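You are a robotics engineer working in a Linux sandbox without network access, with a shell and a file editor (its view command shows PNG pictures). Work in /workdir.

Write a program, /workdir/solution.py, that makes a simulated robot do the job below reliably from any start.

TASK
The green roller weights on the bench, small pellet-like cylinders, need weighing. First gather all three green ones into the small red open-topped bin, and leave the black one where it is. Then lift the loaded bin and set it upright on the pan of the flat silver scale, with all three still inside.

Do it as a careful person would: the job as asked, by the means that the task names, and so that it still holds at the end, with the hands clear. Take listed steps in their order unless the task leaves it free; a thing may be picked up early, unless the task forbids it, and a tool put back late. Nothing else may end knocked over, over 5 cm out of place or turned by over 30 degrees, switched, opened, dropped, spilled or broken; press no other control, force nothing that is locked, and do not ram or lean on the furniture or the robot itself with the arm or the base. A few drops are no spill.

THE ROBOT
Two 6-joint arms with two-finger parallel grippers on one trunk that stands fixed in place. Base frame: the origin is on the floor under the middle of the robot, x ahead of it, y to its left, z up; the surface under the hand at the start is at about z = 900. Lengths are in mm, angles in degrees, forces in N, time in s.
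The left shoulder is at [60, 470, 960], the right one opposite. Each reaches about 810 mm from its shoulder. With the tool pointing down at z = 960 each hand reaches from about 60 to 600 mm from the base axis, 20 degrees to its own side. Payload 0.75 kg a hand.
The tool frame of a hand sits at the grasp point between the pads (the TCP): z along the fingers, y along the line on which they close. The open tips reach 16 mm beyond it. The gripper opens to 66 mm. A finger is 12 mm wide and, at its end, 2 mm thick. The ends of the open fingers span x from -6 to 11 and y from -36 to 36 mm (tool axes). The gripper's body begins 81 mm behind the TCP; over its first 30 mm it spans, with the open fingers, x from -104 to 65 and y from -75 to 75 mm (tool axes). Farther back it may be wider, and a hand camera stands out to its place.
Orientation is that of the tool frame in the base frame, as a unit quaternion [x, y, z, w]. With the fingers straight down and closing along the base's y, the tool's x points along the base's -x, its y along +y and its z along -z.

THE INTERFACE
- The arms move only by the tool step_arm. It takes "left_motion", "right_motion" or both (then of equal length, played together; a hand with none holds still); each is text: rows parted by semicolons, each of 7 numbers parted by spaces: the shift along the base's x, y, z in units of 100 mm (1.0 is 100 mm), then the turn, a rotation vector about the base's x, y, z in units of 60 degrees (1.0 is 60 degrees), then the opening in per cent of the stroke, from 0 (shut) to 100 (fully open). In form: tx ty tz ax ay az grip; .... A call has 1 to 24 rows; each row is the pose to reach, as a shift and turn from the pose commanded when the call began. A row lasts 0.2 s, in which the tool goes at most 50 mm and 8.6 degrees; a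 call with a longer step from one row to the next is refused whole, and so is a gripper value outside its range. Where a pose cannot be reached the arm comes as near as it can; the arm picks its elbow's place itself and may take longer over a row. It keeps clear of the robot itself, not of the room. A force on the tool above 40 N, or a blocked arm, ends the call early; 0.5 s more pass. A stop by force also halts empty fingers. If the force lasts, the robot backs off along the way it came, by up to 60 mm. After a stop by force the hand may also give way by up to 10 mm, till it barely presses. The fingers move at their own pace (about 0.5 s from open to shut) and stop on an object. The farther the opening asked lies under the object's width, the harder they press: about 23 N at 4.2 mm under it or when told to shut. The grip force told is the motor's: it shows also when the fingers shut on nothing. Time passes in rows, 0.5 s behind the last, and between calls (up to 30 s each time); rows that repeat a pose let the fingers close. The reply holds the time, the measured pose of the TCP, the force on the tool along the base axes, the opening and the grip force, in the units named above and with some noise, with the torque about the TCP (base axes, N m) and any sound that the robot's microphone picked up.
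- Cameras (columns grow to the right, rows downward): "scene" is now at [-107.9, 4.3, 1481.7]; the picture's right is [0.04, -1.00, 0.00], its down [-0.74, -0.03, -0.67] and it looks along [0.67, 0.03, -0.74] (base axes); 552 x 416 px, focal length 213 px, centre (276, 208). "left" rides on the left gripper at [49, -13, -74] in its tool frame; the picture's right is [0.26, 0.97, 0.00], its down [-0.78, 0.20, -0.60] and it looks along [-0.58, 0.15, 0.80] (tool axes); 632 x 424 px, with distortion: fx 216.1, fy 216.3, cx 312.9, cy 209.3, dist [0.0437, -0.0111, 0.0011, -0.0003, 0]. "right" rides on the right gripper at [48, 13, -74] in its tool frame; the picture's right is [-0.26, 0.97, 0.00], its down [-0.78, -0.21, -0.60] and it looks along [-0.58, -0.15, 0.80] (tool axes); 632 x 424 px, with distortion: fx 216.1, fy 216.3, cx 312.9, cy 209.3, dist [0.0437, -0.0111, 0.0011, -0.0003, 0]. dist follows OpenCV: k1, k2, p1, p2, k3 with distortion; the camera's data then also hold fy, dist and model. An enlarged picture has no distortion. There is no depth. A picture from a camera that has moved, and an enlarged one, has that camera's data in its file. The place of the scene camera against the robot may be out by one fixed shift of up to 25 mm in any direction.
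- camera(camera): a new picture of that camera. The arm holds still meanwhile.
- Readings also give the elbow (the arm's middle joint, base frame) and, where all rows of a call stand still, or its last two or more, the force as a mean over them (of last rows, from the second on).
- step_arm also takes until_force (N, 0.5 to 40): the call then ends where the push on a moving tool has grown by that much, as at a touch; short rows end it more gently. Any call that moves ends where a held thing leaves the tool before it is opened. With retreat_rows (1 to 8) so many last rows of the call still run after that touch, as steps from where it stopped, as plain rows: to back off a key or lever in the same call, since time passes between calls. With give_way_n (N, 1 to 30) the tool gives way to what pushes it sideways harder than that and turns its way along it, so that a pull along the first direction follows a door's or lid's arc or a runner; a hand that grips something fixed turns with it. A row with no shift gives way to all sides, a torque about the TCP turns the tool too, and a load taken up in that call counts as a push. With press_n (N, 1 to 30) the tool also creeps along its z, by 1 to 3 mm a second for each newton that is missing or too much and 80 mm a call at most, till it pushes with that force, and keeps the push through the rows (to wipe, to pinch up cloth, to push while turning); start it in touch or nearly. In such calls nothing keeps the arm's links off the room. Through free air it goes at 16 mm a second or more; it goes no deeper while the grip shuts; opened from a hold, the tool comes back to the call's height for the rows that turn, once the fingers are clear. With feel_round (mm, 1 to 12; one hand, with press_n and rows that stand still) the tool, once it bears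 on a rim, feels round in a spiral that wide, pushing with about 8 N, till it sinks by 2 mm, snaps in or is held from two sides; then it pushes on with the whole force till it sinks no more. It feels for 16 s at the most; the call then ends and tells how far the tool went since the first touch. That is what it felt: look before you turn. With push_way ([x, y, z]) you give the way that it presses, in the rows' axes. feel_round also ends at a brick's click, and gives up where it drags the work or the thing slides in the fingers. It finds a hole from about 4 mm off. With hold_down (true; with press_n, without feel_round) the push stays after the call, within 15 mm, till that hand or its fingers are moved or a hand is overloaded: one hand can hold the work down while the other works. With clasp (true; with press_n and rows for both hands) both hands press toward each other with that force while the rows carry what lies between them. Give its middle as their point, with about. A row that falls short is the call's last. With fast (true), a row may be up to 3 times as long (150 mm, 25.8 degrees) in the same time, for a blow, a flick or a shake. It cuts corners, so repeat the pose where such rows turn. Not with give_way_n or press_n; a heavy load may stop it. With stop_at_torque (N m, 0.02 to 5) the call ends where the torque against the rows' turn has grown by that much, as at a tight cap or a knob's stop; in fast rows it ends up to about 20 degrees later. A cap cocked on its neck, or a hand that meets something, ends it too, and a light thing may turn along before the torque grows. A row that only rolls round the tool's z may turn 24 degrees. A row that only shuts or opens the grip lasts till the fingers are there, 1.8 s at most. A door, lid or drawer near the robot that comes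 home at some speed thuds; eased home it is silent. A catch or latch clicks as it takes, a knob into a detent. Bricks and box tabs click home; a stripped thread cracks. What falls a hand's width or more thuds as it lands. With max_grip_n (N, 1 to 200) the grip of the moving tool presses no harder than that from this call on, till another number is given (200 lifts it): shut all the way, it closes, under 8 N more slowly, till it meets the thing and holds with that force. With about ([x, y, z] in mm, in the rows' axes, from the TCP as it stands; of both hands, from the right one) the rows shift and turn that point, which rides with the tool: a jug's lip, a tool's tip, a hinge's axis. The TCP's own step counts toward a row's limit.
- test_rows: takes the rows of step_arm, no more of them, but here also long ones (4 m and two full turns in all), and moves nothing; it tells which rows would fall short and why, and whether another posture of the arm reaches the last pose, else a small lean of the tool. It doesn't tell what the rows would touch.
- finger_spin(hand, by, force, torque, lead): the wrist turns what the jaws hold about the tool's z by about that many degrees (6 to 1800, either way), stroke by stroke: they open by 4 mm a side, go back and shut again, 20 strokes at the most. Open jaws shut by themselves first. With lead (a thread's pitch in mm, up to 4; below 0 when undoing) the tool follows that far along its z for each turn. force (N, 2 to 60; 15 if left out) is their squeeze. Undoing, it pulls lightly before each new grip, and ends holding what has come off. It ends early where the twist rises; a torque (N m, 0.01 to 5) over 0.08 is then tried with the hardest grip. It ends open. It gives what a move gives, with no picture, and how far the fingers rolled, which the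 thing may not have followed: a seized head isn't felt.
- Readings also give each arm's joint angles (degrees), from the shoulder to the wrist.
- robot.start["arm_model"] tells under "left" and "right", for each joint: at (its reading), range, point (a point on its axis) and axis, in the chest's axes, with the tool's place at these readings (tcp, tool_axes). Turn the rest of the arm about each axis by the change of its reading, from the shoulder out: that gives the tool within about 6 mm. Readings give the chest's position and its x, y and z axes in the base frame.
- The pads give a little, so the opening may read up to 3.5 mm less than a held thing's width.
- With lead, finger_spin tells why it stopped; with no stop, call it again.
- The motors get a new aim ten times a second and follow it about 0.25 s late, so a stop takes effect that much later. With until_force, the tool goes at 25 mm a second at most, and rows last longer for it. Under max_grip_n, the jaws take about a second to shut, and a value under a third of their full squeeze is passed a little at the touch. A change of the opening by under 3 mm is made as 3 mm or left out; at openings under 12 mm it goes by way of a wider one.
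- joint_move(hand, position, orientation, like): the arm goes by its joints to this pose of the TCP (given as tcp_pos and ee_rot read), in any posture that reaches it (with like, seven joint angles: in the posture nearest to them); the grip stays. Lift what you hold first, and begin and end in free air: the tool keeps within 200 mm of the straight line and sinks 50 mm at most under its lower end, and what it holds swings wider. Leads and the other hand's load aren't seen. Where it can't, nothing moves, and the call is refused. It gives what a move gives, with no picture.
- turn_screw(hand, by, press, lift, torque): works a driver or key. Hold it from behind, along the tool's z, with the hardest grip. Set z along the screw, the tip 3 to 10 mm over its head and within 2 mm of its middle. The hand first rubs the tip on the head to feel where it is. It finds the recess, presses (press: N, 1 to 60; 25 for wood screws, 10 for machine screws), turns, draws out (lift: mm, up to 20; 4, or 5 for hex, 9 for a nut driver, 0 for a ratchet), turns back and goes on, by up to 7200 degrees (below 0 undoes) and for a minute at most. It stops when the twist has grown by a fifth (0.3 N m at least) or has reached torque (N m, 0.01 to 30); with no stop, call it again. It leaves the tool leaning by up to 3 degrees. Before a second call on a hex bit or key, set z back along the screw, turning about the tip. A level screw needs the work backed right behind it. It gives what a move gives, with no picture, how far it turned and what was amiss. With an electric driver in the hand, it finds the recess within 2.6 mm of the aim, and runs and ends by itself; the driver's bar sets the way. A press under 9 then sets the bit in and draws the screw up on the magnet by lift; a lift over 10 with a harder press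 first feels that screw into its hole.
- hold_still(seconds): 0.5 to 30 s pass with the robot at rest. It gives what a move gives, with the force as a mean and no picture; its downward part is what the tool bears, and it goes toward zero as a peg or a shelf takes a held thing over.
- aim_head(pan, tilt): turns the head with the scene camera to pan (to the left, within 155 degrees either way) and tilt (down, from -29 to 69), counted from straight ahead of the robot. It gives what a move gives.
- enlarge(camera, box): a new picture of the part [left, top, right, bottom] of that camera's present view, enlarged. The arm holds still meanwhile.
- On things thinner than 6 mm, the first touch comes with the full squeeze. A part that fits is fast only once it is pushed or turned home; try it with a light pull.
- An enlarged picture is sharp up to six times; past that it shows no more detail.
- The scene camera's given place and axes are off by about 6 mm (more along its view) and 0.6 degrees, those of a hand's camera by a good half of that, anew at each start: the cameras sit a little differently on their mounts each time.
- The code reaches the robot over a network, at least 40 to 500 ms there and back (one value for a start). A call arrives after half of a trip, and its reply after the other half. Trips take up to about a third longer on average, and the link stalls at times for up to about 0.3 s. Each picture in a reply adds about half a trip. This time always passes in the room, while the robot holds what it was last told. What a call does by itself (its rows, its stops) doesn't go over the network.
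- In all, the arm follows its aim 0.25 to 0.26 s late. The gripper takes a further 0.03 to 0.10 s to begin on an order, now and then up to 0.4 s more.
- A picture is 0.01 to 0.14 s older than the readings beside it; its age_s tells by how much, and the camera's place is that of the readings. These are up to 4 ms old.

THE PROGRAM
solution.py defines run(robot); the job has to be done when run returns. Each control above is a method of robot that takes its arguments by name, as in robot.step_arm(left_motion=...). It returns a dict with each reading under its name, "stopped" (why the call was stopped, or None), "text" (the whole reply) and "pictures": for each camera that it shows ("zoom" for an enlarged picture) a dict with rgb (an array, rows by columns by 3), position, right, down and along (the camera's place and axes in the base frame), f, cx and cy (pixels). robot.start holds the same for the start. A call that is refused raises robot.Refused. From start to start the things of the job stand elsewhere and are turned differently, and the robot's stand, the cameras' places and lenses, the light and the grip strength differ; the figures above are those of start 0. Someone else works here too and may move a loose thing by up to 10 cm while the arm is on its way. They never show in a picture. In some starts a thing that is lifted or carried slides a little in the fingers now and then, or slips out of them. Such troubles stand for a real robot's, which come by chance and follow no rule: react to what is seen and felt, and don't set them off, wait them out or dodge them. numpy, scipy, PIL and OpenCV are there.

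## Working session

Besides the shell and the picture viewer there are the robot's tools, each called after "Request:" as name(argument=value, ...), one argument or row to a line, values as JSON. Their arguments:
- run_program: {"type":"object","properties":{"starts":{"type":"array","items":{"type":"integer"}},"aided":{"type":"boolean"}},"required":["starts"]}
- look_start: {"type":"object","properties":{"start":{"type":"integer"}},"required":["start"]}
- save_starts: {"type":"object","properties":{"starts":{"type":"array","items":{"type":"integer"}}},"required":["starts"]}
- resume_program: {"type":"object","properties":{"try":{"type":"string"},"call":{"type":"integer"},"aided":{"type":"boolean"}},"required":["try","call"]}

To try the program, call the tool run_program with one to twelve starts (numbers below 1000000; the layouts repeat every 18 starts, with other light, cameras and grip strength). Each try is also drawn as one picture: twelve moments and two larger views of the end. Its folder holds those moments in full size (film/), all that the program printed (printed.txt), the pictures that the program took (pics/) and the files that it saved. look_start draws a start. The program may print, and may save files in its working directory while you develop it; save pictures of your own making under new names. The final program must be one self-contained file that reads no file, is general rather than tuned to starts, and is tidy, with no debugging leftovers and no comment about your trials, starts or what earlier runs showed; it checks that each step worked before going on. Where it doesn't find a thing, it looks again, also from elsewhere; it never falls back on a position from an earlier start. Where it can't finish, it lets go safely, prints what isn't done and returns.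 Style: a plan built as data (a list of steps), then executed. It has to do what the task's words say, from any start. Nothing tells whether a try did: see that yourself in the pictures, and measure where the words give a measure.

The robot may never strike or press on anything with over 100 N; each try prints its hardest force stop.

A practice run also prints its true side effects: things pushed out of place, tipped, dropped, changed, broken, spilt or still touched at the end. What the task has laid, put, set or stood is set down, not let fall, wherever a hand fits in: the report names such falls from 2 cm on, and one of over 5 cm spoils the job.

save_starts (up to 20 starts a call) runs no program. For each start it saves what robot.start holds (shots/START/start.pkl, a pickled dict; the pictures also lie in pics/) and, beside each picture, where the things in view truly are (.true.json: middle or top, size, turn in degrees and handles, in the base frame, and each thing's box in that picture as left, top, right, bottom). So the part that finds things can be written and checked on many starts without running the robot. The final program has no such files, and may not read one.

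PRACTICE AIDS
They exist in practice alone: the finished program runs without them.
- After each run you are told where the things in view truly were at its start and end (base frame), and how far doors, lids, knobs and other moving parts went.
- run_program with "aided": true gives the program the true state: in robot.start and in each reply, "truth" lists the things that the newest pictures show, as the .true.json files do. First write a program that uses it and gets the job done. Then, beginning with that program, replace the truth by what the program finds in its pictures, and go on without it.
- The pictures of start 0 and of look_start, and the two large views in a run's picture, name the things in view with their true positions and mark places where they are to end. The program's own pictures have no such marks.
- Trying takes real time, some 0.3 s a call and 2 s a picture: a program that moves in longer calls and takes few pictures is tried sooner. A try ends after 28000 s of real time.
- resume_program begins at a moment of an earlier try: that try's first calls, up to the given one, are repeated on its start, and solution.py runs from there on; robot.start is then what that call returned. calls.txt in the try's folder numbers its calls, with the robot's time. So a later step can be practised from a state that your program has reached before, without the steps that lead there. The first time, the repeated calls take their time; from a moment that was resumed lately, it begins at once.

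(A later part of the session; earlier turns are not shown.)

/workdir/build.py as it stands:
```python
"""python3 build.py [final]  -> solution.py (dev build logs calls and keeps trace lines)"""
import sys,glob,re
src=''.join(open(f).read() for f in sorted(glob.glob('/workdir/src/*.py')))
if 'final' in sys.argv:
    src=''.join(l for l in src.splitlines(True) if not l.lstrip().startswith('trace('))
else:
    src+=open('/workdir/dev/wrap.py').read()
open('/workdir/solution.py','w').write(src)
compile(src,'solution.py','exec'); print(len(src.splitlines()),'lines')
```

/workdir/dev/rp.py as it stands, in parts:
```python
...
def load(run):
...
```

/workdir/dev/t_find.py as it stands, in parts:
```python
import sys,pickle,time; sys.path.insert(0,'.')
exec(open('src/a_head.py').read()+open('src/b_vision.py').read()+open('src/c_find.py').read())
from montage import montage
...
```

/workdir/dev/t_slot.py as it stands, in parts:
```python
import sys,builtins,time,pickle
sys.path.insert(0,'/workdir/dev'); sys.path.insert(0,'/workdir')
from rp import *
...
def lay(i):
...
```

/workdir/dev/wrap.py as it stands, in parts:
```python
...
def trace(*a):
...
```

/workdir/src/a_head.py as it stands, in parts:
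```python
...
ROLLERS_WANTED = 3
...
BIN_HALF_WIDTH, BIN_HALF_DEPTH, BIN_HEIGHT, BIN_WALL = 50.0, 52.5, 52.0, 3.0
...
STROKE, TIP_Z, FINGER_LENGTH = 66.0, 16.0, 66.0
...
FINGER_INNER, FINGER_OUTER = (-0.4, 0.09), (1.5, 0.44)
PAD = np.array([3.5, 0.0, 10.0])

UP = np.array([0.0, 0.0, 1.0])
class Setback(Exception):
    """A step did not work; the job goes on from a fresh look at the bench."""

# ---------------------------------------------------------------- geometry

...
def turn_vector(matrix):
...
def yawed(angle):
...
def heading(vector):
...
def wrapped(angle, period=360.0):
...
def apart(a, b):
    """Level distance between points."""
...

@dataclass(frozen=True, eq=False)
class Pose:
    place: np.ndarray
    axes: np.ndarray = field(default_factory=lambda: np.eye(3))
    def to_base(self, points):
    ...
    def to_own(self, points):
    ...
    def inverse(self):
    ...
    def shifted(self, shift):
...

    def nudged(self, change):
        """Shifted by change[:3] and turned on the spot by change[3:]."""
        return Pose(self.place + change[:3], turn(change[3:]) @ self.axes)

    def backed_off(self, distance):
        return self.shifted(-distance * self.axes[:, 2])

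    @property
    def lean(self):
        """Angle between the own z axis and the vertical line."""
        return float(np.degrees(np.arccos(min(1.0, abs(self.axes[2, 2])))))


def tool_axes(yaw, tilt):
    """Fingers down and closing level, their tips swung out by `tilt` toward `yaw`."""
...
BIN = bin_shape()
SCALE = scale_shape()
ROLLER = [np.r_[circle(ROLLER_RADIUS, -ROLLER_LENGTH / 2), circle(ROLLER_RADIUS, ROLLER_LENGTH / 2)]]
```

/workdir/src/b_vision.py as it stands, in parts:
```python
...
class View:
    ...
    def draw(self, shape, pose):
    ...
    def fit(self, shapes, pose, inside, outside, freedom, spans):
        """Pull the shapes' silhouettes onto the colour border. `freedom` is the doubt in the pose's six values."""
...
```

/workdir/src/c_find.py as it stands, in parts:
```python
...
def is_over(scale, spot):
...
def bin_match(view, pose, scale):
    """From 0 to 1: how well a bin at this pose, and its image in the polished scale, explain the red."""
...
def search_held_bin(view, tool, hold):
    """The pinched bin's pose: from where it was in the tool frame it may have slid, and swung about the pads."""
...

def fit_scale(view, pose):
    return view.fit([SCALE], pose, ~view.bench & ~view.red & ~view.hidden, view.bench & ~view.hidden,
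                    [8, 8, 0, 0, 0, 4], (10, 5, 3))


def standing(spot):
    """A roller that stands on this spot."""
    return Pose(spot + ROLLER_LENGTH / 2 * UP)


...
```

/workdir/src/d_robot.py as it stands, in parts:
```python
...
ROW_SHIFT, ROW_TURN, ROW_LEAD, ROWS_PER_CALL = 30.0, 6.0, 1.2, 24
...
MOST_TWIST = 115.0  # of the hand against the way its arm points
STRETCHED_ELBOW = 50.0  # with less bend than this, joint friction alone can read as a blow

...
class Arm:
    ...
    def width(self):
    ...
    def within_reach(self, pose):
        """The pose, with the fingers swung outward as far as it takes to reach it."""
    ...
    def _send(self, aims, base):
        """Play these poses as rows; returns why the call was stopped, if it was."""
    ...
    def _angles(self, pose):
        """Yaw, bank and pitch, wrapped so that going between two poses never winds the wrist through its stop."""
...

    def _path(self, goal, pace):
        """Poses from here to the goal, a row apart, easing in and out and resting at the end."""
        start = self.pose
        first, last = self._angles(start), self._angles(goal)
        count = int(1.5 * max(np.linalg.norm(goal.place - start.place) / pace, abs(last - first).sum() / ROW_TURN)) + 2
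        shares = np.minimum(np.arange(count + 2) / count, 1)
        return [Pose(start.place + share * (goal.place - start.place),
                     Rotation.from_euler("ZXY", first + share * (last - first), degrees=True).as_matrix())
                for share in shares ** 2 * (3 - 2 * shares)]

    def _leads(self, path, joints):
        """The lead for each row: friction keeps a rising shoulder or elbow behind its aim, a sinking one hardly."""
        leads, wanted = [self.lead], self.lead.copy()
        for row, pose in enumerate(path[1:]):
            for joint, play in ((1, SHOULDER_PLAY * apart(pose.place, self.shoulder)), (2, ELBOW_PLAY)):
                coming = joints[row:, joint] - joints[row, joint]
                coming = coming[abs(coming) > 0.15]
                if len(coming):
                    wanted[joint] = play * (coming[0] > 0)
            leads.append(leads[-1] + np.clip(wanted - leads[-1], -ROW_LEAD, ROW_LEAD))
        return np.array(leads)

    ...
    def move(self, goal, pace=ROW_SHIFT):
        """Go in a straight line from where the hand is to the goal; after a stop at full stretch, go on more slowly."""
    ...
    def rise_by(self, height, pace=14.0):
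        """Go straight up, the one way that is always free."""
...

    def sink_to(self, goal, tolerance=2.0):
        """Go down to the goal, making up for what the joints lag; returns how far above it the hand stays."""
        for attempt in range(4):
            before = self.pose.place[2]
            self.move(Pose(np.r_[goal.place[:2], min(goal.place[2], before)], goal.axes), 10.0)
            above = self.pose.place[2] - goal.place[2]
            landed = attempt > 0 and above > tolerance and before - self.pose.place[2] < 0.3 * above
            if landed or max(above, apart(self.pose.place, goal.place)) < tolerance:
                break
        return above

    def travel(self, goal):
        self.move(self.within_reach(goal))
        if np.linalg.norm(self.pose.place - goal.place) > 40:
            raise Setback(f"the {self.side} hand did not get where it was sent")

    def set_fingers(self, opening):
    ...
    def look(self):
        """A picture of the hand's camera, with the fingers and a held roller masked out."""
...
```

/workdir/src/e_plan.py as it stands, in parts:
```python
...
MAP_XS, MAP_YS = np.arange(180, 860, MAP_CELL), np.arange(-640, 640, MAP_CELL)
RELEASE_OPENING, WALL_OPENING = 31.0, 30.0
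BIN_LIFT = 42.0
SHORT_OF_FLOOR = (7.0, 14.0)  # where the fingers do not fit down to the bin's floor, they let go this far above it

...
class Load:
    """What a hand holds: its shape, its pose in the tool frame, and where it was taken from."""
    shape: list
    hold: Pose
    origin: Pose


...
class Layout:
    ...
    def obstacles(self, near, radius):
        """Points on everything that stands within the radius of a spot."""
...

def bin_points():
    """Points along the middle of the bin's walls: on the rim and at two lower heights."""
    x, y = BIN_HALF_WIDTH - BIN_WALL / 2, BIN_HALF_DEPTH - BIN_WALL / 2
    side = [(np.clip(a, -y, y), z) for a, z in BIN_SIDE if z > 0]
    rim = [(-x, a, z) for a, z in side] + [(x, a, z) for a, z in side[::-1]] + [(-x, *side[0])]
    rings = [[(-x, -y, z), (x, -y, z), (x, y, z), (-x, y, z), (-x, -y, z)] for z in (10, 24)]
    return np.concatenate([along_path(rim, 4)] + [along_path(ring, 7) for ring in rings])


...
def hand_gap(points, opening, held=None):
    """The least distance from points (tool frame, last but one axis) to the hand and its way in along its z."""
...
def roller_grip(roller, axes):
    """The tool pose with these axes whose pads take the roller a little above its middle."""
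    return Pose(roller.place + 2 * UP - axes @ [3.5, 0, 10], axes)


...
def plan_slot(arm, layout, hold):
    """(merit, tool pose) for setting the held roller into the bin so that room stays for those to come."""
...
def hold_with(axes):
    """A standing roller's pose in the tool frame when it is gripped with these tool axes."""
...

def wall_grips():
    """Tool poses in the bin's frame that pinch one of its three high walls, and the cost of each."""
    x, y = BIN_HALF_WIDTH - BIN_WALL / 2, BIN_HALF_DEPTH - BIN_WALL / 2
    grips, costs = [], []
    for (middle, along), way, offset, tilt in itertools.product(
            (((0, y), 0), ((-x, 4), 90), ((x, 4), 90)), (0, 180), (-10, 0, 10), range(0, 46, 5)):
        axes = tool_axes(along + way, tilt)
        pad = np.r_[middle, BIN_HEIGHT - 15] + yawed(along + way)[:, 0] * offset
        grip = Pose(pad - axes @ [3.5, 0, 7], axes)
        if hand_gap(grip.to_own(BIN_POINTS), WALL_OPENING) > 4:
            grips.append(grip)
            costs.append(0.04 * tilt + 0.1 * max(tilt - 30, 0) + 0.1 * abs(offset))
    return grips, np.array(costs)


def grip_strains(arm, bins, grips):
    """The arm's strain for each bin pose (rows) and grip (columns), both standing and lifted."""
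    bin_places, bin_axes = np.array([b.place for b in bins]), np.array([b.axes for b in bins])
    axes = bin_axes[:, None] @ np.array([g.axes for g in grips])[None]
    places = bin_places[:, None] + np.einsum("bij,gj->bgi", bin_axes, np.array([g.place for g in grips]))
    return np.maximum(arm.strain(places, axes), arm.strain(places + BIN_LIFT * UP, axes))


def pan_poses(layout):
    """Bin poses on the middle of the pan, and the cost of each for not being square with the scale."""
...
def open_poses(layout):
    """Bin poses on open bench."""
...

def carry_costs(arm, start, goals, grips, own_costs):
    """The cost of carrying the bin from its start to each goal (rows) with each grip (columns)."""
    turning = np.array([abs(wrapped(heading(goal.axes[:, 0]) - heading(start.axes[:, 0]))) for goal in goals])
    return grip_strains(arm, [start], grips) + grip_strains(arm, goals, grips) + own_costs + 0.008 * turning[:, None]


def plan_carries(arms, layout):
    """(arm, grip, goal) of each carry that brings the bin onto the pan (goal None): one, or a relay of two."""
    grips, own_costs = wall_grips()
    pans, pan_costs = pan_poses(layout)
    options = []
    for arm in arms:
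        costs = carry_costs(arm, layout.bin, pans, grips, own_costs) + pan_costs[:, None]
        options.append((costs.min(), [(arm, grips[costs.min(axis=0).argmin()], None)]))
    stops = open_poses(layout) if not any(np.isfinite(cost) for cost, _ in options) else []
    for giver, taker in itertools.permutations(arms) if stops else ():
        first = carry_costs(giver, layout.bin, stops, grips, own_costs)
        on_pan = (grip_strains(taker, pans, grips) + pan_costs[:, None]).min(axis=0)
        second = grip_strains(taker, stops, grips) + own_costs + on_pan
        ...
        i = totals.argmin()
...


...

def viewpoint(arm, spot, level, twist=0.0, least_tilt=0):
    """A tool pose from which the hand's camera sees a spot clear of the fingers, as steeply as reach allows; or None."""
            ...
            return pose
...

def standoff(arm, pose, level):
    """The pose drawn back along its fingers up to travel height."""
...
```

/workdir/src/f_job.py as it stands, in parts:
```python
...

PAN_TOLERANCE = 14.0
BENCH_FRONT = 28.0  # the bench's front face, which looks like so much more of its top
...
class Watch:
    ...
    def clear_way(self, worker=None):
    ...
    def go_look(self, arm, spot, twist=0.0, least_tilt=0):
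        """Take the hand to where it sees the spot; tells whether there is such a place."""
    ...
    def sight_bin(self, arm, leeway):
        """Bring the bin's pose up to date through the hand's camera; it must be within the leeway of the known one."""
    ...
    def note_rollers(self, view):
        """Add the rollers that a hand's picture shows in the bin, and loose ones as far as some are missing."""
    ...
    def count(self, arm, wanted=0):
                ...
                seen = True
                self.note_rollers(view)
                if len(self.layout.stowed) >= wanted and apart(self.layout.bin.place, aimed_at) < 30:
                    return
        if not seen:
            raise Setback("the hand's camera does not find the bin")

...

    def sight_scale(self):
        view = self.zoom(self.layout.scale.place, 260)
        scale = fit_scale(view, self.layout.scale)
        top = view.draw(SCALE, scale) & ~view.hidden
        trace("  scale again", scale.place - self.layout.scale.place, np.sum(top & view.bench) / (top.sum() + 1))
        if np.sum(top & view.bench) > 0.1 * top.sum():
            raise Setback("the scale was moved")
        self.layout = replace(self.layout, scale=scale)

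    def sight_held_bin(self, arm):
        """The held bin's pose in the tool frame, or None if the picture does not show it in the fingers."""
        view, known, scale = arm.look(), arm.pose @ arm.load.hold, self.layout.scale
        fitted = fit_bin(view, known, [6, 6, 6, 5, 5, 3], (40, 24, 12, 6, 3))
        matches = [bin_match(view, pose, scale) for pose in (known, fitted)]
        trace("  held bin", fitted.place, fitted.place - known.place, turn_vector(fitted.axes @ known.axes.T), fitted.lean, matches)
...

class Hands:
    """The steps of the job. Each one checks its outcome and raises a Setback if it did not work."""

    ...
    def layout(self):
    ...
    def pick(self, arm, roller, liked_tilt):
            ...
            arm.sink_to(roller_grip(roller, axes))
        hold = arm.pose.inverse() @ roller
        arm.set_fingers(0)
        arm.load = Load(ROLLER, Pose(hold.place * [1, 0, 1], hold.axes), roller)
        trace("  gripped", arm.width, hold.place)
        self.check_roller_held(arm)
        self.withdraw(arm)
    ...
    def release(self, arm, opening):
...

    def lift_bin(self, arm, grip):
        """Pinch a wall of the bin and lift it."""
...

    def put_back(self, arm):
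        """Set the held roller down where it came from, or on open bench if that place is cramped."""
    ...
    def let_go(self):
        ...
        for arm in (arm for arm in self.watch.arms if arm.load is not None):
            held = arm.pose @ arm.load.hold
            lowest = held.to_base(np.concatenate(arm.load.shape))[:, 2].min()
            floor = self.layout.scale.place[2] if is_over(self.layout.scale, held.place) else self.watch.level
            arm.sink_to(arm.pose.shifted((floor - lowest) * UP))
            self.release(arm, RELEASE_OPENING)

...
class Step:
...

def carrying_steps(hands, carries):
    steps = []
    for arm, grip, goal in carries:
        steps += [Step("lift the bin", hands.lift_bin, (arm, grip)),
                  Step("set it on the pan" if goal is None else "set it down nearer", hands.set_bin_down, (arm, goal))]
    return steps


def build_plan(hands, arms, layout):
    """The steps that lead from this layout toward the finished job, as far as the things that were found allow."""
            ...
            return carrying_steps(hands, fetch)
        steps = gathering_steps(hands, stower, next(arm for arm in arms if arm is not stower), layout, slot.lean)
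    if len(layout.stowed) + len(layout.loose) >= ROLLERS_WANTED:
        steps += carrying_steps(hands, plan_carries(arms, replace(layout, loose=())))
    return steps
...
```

View /workdir/m1.png

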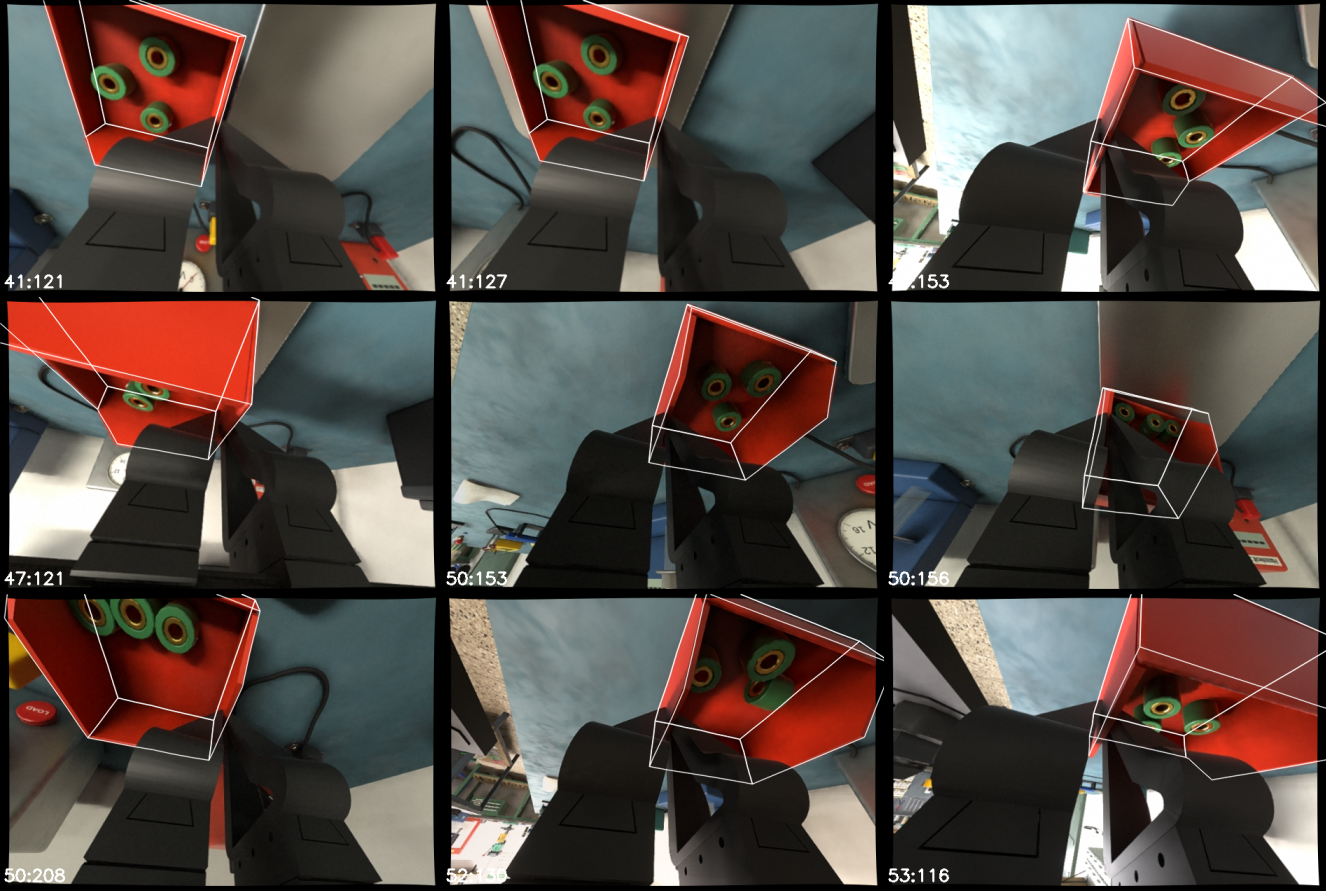

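```bash
cd /workdir && cat > dev/ed.py <<'E'
def sub(f,a,b):
    f='/workdir/src/'+f; s=open(f).read(); assert s.count(a)==1,(f,a,s.count(a)); open(f,'w').write(s.replace(a,b))
def span(f,a,z,b):
    "replace from a up to (not including) z"
    f='/workdir/src/'+f; s=open(f).read(); assert s.count(a)==1,(f,a,s.count(a)); i=s.index(a); j=s.index(z,i+1); open(f,'w').write(s[:i]+b+s[j:])
E
python3 - <<'E'
import sys; sys.path.insert(0,'/workdir/dev')
from ed import *
sub('a_head.py','''PAD = np.array([3.5, 0.0, 10.0])
''','''PAD, TIP = np.array([3.5, 0.0, 10.0]), np.array([3.5, 0.0, TIP_Z])
''')
span('c_find.py','def fit_scale(','def standing(','''def fit_scale(view, pose, spans=(10, 5, 3), height_doubt=0.0):
    return view.fit([SCALE], pose, ~view.bench & ~view.red & ~view.hidden, view.bench & ~view.hidden,
                    [8, 8, height_doubt, 0, 0, 4], spans)


def scale_is_at(view, pose):
    """Whether the picture shows next to no bench top where the scale should be."""
    top = view.draw(SCALE, pose) & ~view.hidden & ~view.red
    trace("  scale at", pose.place, heading(pose.axes[:, 0]), np.sum(top & view.bench) / (top.sum() + 1), int(top.sum()))
    return np.sum(top & view.bench) <= 0.1 * top.sum() + 300


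''')
# ---- robot
sub('d_robot.py','''STRETCHED_ELBOW =''','''MOST_PRESS = 5.0  # by which a sinking hand that lags is sent lower at a time
STRETCHED_ELBOW =''')
sub('d_robot.py','''    @property
    def joints(self):''','''    @property
    def has_wall(self):
        return 0.8 < self.width < 6

    @property
    def joints(self):''')
span('d_robot.py','    def _path(','    def _leads(','''    def between(self, start, goal, share):
        first, last = self._angles(start), self._angles(goal)
        return Pose(start.place + share * (goal.place - start.place),
                    Rotation.from_euler("ZXY", first + share * (last - first), degrees=True).as_matrix())

    def turning(self, start, goal):
        return abs(self._angles(goal) - self._angles(start)).sum()

    def _path(self, goal, pace):
        """Poses from here to the goal, a row apart, easing in and out and resting at the end."""
        start = self.pose
        count = int(1.5 * max(np.linalg.norm(goal.place - start.place) / pace, self.turning(start, goal) / ROW_TURN)) + 2
        shares = np.minimum(np.arange(count + 2) / count, 1)
        return [self.between(start, goal, share) for share in shares ** 2 * (3 - 2 * shares)]

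''')
span('d_robot.py','    def sink_to(','    def travel(','''    def sink_to(self, goal, tolerance=2.0):
        """Go down to the goal, making up for what the joints lag, or until landed; returns how far above it the hand stays."""
        for attempt in range(4):
            before = self.pose.place[2]
            step = np.clip(before - goal.place[2], 0, MOST_PRESS if attempt else np.inf)
            self.move(Pose(np.r_[goal.place[:2], before - step], goal.axes), 10.0)
            above = self.pose.place[2] - goal.place[2]
            if attempt and above > tolerance and before - self.pose.place[2] < 0.3 * step:
                self._send([self.read.shifted(step * UP)], self.read)
                break
            if max(above, apart(self.pose.place, goal.place)) < tolerance:
                break
        return above

''')
# ---- plan
sub('e_plan.py','''RELEASE_OPENING, WALL_OPENING = 31.0, 30.0
BIN_LIFT = 42.0
''','''RELEASE_OPENING, WALL_OPENING = 31.0, 25.0
WALL_DEPTHS = (38.0, 33.0, 27.0, 22.0)  # of the fingertips under the bin's rim
BIN_LIFT = 45.0  # of the carried bin over the bench
''')
span('e_plan.py','''    """What a hand holds''','''

@dataclass''','''    """What a hand holds: its shape, where it was taken from, and its pose in the tool frame then and now."""
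    shape: list
    origin: Pose
    first_hold: Pose
    hold: Pose

    def lowest(self, tool):
        return (tool @ self.hold).to_base(np.concatenate(self.shape))[:, 2].min()

    def tool_at(self, goal):
        """The tool pose that sets it down at the goal; a swing about the pads comes out as it lands."""
        axes = goal.axes @ self.first_hold.axes.T
        return Pose(goal.to_base(self.hold.to_own(PAD)) - axes @ PAD, axes)
''')
sub('e_plan.py','axes @ [3.5, 0, 10], axes)','axes @ PAD, axes)')
span('e_plan.py','def wall_grips(','def grip_strains(','''def wall_gap(points):
    """The least distance from points in the tool frame to fingers that come in and shut on the wall between them."""
    x, y, z = points.T
    swept = np.where(abs(y) > BIN_WALL, np.maximum(abs(y), WALL_OPENING / 2), 0)
    return hand_gap(np.c_[x, swept, z], WALL_OPENING)


def wall_grips(layout):
    """Tool poses in the bin's frame that pinch one of its three high walls as far down as there is room, and their costs."""
    x, y = BIN_HALF_WIDTH - BIN_WALL / 2, BIN_HALF_DEPTH - BIN_WALL / 2
    points = layout.bin.to_own(layout.obstacles(layout.bin.place, 190))
    grips, costs = [], []
    for (middle, along), way, offset, tilt in itertools.product(
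            (((0, y), 0), ((-x, 4), 90), ((x, 4), 90)), (0, 180), (-14, 0, 14), range(0, 46, 5)):
        axes, options = tool_axes(along + way, tilt), []
        for depth in WALL_DEPTHS:
            grip = Pose(np.r_[middle, BIN_HEIGHT - depth] + yawed(along + way)[:, 0] * offset - axes @ TIP, axes)
            gap = wall_gap(grip.to_own(points))
            if gap > 0:
                options.append((0.1 * (WALL_DEPTHS[0] - depth) + 0.6 * max(4 - gap, 0), grip))
        if options:
            cost, grip = min(options, key=by_cost)
            grips.append(grip)
            costs.append(cost + 0.04 * tilt + 0.1 * max(tilt - 30, 0) + 0.06 * abs(offset))
    if not grips:
        raise Setback("there is no room for the fingers at the bin's walls")
    return grips, np.array(costs)


''')
span('e_plan.py','def plan_carries(','def viewpoint(','''def plan_grip(arm, layout, goal):
    """(cost, grip) of the arm's best way to take the bin to the goal, or to the pan if that is None."""
    grips, own_costs = wall_grips(layout)
    goals, goal_costs = pan_poses(layout) if goal is None else ([goal], np.zeros(1))
    costs = (carry_costs(arm, layout.bin, goals, grips, own_costs) + goal_costs[:, None]).min(axis=0)
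    return costs.min(), grips[costs.argmin()]


def plan_carries(arms, layout):
    """(arm, goal) of each carry that brings the bin onto the pan (goal None): one, or a relay of two."""
    options = [(plan_grip(arm, layout, None)[0], [(arm, None)]) for arm in arms]
    stops = open_poses(layout) if not any(np.isfinite(cost) for cost, _ in options) else []
    for giver, taker in itertools.permutations(arms) if stops else ():
        (grips, own_costs), (pans, pan_costs) = wall_grips(layout), pan_poses(layout)
        on_pan = (grip_strains(taker, pans, grips) + pan_costs[:, None]).min(axis=0)
        first = carry_costs(giver, layout.bin, stops, grips, own_costs).min(axis=1)
        second = (grip_strains(taker, stops, grips) + own_costs + on_pan).min(axis=1)
        totals = first + 2 * second
        options.append((totals.min(), [(giver, stops[totals.argmin()]), (taker, None)]))
    cost, carries = min(options, key=by_cost)
    return carries if np.isfinite(cost) else []


def plan_fetch(arms, layout):
    """(arm, goal) of a carry that brings a far bin well within reach; none if there is no such carry."""
    (grips, own_costs), stops = wall_grips(layout), open_poses(layout)
    best = (np.inf, [])
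    for arm in arms if stops else ():
        far = np.maximum(apart([stop.place for stop in stops], arm.shoulder), 560)
        costs = carry_costs(arm, layout.bin, stops, grips, own_costs).min(axis=1) + 0.1 * far
        costs[far > apart(layout.bin.place, arm.shoulder) - 30] = np.inf
        if costs.min() < best[0]:
            best = (costs.min(), [(arm, stops[costs.argmin()])])
    return best[1]


def plan_pan_pose(arm, layout):
    """The pose on the pan to which the arm best brings the bin that it holds."""
    pans, pan_costs = pan_poses(layout)
    grip = arm.load.tool_at(Pose(np.zeros(3)))
    costs = grip_strains(arm, pans, [grip])[:, 0] + pan_costs + turning_costs(arm.load.origin, pans)
    return pans[costs.argmin()] if np.isfinite(costs.min()) else None


''')
span('e_plan.py','def carry_costs(','def plan_grip(','''def turning_costs(start, goals):
    return np.array([0.008 * abs(wrapped(heading(goal.axes[:, 0]) - heading(start.axes[:, 0]))) for goal in goals])


def carry_costs(arm, start, goals, grips, own_costs):
    """The cost of carrying the bin from its start to each goal (rows) with each grip (columns)."""
    strains = grip_strains(arm, [start], grips) + grip_strains(arm, goals, grips)
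    return strains + own_costs + turning_costs(start, goals)[:, None]


''')
sub('e_plan.py','''def bin_points():''','''def by_cost(option):
    return option[0]


def bin_points():''')
# ---- job
sub('f_job.py','PAN_TOLERANCE = 14.0','PAN_TOLERANCE = 12.0')
span('f_job.py','    def sight_scale(','# ------','''    def sight_scale(self):
        """Measure the scale's place through the nearer hand's camera, from where that sees the far corners."""
        known = self.layout.scale
        arm = min(self.arms, key=lambda arm: apart(arm.shoulder, known.place))
        if self.go_look(arm, known.to_base([60, 0, 0])):
            view = arm.look()
            scale = fit_scale(view, known, (32, 16, 8, 4, 3), 3.0)
            trace("  hand scale", scale.place - known.place, turn_vector(scale.axes @ known.axes.T))
            if not scale_is_at(view, scale):
                raise Setback("the scale was moved")
            self.layout = replace(self.layout, scale=Pose(np.r_[scale.place[:2], known.place[2]], scale.axes))


''')
sub('f_job.py','''                self.note_rollers(view)

    def sight_scale''','''                self.note_rollers(view)
        if len(self.layout.stowed) >= ROLLERS_WANTED:
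            self.sight_scale()

    def sight_scale''')
sub('f_job.py','''class Hands:
''','''CARRY_LEG = 80.0
LEAST_PINCH = 9.0  # of the wall's height between the fingers, for setting out on a carry


class Hands:
''')
sub('f_job.py','''        hold = arm.pose.inverse() @ roller
        arm.set_fingers(0)
        arm.load = Load(ROLLER, Pose(hold.place * [1, 0, 1], hold.axes), roller)
''','''        hold = arm.pose.inverse() @ roller
        hold = Pose(hold.place * [1, 0, 1], hold.axes)
        arm.set_fingers(0)
        arm.load = Load(ROLLER, roller, hold, hold)
''')
span('f_job.py','    def lift_bin(','    def put_back(','''    def lift_bin(self, arm, goal):
        """Pinch a wall of the bin, in a way that suits the carry to the goal, and lift it."""
        watch = self.watch
        cost, grip = plan_grip(arm, self.layout, goal)
        trace("  grip", cost, grip.to_base(TIP), grip.lean)
        if not np.isfinite(cost):
            raise Setback("the bin is out of reach")
        watch.clear_way(arm)
        arm.opening = WALL_OPENING
        arm.travel(standoff(arm, self.layout.bin @ grip, self.layout.bin.place[2] + 10))
        for back, leeway in ((50, 30), (0, 12)):
            watch.sight_bin(arm, leeway)
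            above = arm.sink_to((self.layout.bin @ grip).backed_off(back))
        if above > 8:
            raise Setback("the fingers came to rest on something")
        origin = self.layout.bin
        hold = arm.pose.inverse() @ origin
        arm.set_fingers(0)
        trace("  gripped", arm.width)
        if not arm.has_wall:
            raise Setback("the fingers do not pinch the wall")
        arm.load = Load(BIN, origin, hold, hold)
        arm.rise_by(watch.level + BIN_LIFT - arm.load.lowest(arm.pose), 10.0)
        self.check_bin_held(arm)
        if BIN_HEIGHT - arm.load.hold.to_own(TIP)[2] < LEAST_PINCH:
            raise Setback("the bin has slid down to the fingertips")

    def check_bin_held(self, arm):
        """Note how the bin hangs in the fingers now; returns the picture."""
        if not arm.has_wall:
            arm.load = None
            raise Setback("the bin has slipped out of the fingers")
        view = arm.look()
        pose = search_held_bin(view, arm.pose, arm.load.first_hold)
        trace("  held bin", pose.place, pose.place - (arm.pose @ arm.load.first_hold).place, pose.lean, BIN_HEIGHT - pose.to_own(arm.pose.to_base(TIP))[2], bin_match(view, pose, self.layout.scale))
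        if bin_match(view, pose, self.layout.scale) < 0.65:
            raise Setback("the picture does not show how the bin is held")
        arm.load = replace(arm.load, hold=arm.pose.inverse() @ pose)
        return view

    def carry(self, arm, goal):
        """Take the held bin to above the goal: low over the bench, in short legs with a look before each."""
        height, end = self.watch.level + BIN_LIFT, arm.load.tool_at(goal)
        for legs in range(int((apart(arm.pose.place, end.place) + arm.turning(arm.pose, end)) / CARRY_LEG + 0.8), 0, -1):
            if arm.load.lowest(arm.pose) < height - 8:
                arm.rise_by(height - arm.load.lowest(arm.pose), 10.0)
            pose = arm.between(arm.pose, arm.load.tool_at(goal), 1 / legs)
            arm.move(arm.within_reach(pose.shifted((height - arm.load.lowest(pose)) * UP)), 14.0)
            self.check_bin_held(arm)

    def set_bin_down(self, arm, goal):
        """Carry the held bin to the goal, or to the pan if that is None, lower it until it stands, and let go."""
        to_pan = goal is None
        goal = plan_pan_pose(arm, self.layout) if to_pan else goal
        if goal is None:
            raise Setback("the pan is out of reach")
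        self.carry(arm, goal)
        if to_pan and not scale_is_at(arm.look(), self.layout.scale):
            raise Setback("the scale was moved")
        arm.sink_to(arm.load.tool_at(goal).shifted(12 * UP), 3.0)
        self.check_bin_held(arm)
        if arm.sink_to(arm.load.tool_at(goal).shifted(-3 * UP)) > 12:
            raise Setback("the bin came to rest on something")
        before = len(self.layout.stowed)
        self.watch.layout = replace(self.layout, bin=goal)
        self.release(arm, WALL_OPENING)
        self.watch.count(arm, before)
        if len(self.layout.stowed) < before:
            raise Setback("the bin shows fewer rollers than before")

''')
sub('f_job.py','''"""Note how the bin hangs in the fingers now; returns the picture."""''','''"""Note how the bin hangs in the fingers now."""''')
sub('f_job.py','''hold=arm.pose.inverse() @ pose)
        return view
''','''hold=arm.pose.inverse() @ pose)
''')
sub('f_job.py','with a look before each','with a look after each')
sub('f_job.py','''            held = arm.pose @ arm.load.hold
            lowest = held.to_base(np.concatenate(arm.load.shape))[:, 2].min()
            floor = self.layout.scale.place[2] if is_over(self.layout.scale, held.place) else self.watch.level
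            arm.sink_to(arm.pose.shifted((floor - lowest) * UP))
''','''            spot = arm.pose.to_base(arm.load.hold.place)
            floor = self.layout.scale.place[2] if is_over(self.layout.scale, spot) else self.watch.level
            arm.sink_to(arm.pose.shifted((floor - arm.load.lowest(arm.pose)) * UP))
''')
span('f_job.py','def carrying_steps(','def build_plan(','''def carrying_steps(hands, carries):
    steps = []
    for arm, goal in carries:
        steps += [Step("lift the bin", hands.lift_bin, (arm, goal)),
                  Step("set it on the pan" if goal is None else "set it down nearer", hands.set_bin_down, (arm, goal))]
    return steps


''')
sub('f_job.py','''next(arm for arm in arms if arm is not stower), layout, slot.lean)
''','''next(arm for arm in arms if arm is not stower), layout, slot.lean)
        steps.append(Step("measure the scale's place", hands.watch.sight_scale))
''')
E
grep -n "wall_grips\|Setback" src/e_plan.py; cat dev/t_slot.py | head -30; python3 build.py
```

```text
226:def wall_grips(layout):
244:        raise Setback("there is no room for the fingers at the bin's walls")
288:    grips, own_costs = wall_grips(layout)
299:        (grips, own_costs), (pans, pan_costs) = wall_grips(layout), pan_poses(layout)
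311:    (grips, own_costs), stops = wall_grips(layout), open_poses(layout)
import sys,builtins,time,pickle
sys.path.insert(0,'/workdir/dev'); sys.path.insert(0,'/workdir')
from rp import *
exec(source()); P=builtins.print
from layouts import layout
start=load('007_start25')[0]
link=Link(Replay('007_start25')); arms=[Arm(link,s) for s in ('left','right')]
def lay(i):
    t=layout(i); pose=lambda d,z,yaw=0:Pose(np.r_[d['centre'][:2],z],yawed(yaw))
    return Layout(900.,pose(t['bin'],900,t['bin']['yaw']),pose(t['scale'],918),tuple(pose(g,909) for g in t['greens']),(),(pose(t['black'],909),))
if __name__=='__main__':
  for i in range(18):
    L=lay(i); arm=min(arms,key=lambda a:apart(a.shoulder,L.bin.place)); out=[]; t=time.time()
    tilt=plan_slot(arm,L,hold_with(tool_axes(0,15)))[1].lean
    hold=hold_with(tool_axes(0,min(tilt,25)))
    for k in range(3):
        m,tool=plan_slot(arm,L,hold); r=tool@hold
        pts=np.concatenate([L.bin.to_base(BIN_POINTS)]+[(L.bin@q).to_base(ROLLER_POINTS) for q in L.stowed])
        out.append('%5.1f gap%4.1f t%2.0f z%2.0f e%2.0f'%(m,hand_gap(tool.to_own(pts),RELEASE_OPENING,hold.place),tool.lean,r.place[2]-912,-arm.linkage.joints_at(tool)[2]))
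        L=replace(L,stowed=L.stowed+(L.bin.inverse()@standing(np.r_[r.place[:2],903]),))
    P('%2d'%i,arm.side[0],'%3.0f'%apart(arm.shoulder,L.bin.place),' | '.join(out),'%.1fs'%((time.time()-t)/4))
1705 lines
```

```bash
cd /workdir && python3 - <<'E'
import sys; sys.path.insert(0,'/workdir/dev')
from ed import *
span('e_plan.py','''            if gap > 0:
''','''    return grips, np.array(costs)''','''            options.append((0.1 * (WALL_DEPTHS[0] - depth) + 0.6 * max(4 - gap, 0) if gap > 0 else np.inf, grip))
        cost, grip = min(options, key=by_cost)
        grips.append(grip)
        costs.append(cost + 0.04 * tilt + 0.1 * max(tilt - 30, 0) + 0.06 * abs(offset))
''')
E
cat > dev/t_grip.py <<'E'
from t_slot import *
np.set_printoptions(precision=0,suppress=True)
for i in range(18):
    L=replace(lay(i),loose=()); arm=min(arms,key=lambda a:apart(a.shoulder,L.bin.place))
    hold=hold_with(tool_axes(0,min(plan_slot(arm,L,hold_with(tool_axes(0,15)))[1].lean,25)))
    for k in range(3):
        r=plan_slot(arm,L,hold)[1]@hold
        L=replace(L,stowed=L.stowed+(L.bin.inverse()@standing(np.r_[r.place[:2],903]),))
    t=time.time(); out=[]
    for a in arms:
        c,g=plan_grip(a,L,None); out.append('%s %5.1f tip %s tilt %2.0f gap %.1f'%(a.side[0],c,g.to_base(TIP),g.lean,wall_gap((L.bin@g).to_own(L.obstacles(L.bin.place,190)))) if np.isfinite(c) else '-')
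    P(i,L.bin.place[:2],L.scale.place[:2],' | '.join(out),'%.1fs'%(time.time()-t))
E
cd dev && python3 t_grip.py
```

```text
0 [468.  72.] [410. 260.] l   2.5 tip [-48.  18.  14.] tilt 15 gap 5.0 | - 0.2s
1 [466.  38.] [410. 210.] l   3.6 tip [ 0. 51. 14.] tilt 30 gap 4.4 | - 0.2s
2 [458.  53.] [410. 310.] l   1.4 tip [ 0. 51. 14.] tilt 15 gap 11.0 | - 0.2s
3 [546.  45.] [510. 210.] l   6.8 tip [ 0. 51. 30.] tilt 40 gap 6.3 | - 0.3s
4 [441. 107.] [410. 310.] l   1.1 tip [48.  4. 14.] tilt  0 gap 10.1 | - 0.3s
5 [438. 209.] [410. 360.] l   1.7 tip [ 0. 51. 25.] tilt  0 gap 5.5 | - 0.2s
6 [481. -20.] [460. 160.] l   3.5 tip [-48. -10.  14.] tilt 30 gap 6.5 | - 0.2s
7 [ 651. -174.] [510. 110.] - | - 0.2s
8 [450.  42.] [410. 210.] l   1.8 tip [ 0. 51. 14.] tilt 15 gap 11.0 | - 0.3s
9 [ 515. -113.] [460. 160.] - | - 0.2s
10 [438. 134.] [410. 310.] l   0.6 tip [48.  4. 14.] tilt  0 gap 11.0 | - 0.2s
11 [549.  78.] [460. 360.] l   2.1 tip [ 0. 51. 14.] tilt 30 gap 4.4 | - 0.2s
12 [463.  88.] [410. 260.] l   2.3 tip [-48.  18.  14.] tilt 10 gap 11.0 | - 0.2s
13 [476. -86.] [410. 210.] l   7.0 tip [-48.   4.  30.] tilt 45 gap 4.8 | - 0.3s
14 [500. 136.] [460. 310.] l   1.9 tip [48.  4. 19.] tilt 10 gap 4.6 | - 0.2s
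15 [472.  93.] [410. 310.] l   2.6 tip [-48.   4.  14.] tilt 25 gap 9.9 | - 0.2s
16 [511.  90.] [460. 260.] l   2.3 tip [48.  4. 14.] tilt 20 gap 11.0 | - 0.2s
17 [478. -13.] [460. 160.] l   3.2 tip [-48.   4.  14.] tilt 30 gap 3.2 | - 0.2s
```

```bash
cd /workdir && sed -i 's/^WALL_DEPTHS = (38.0, 33.0, 27.0, 22.0)/WALL_DEPTHS = (38.0, 33.0, 28.0, 25.0, 22.0)/' src/e_plan.py && python3 build.py
```

```text
1701 lines
```

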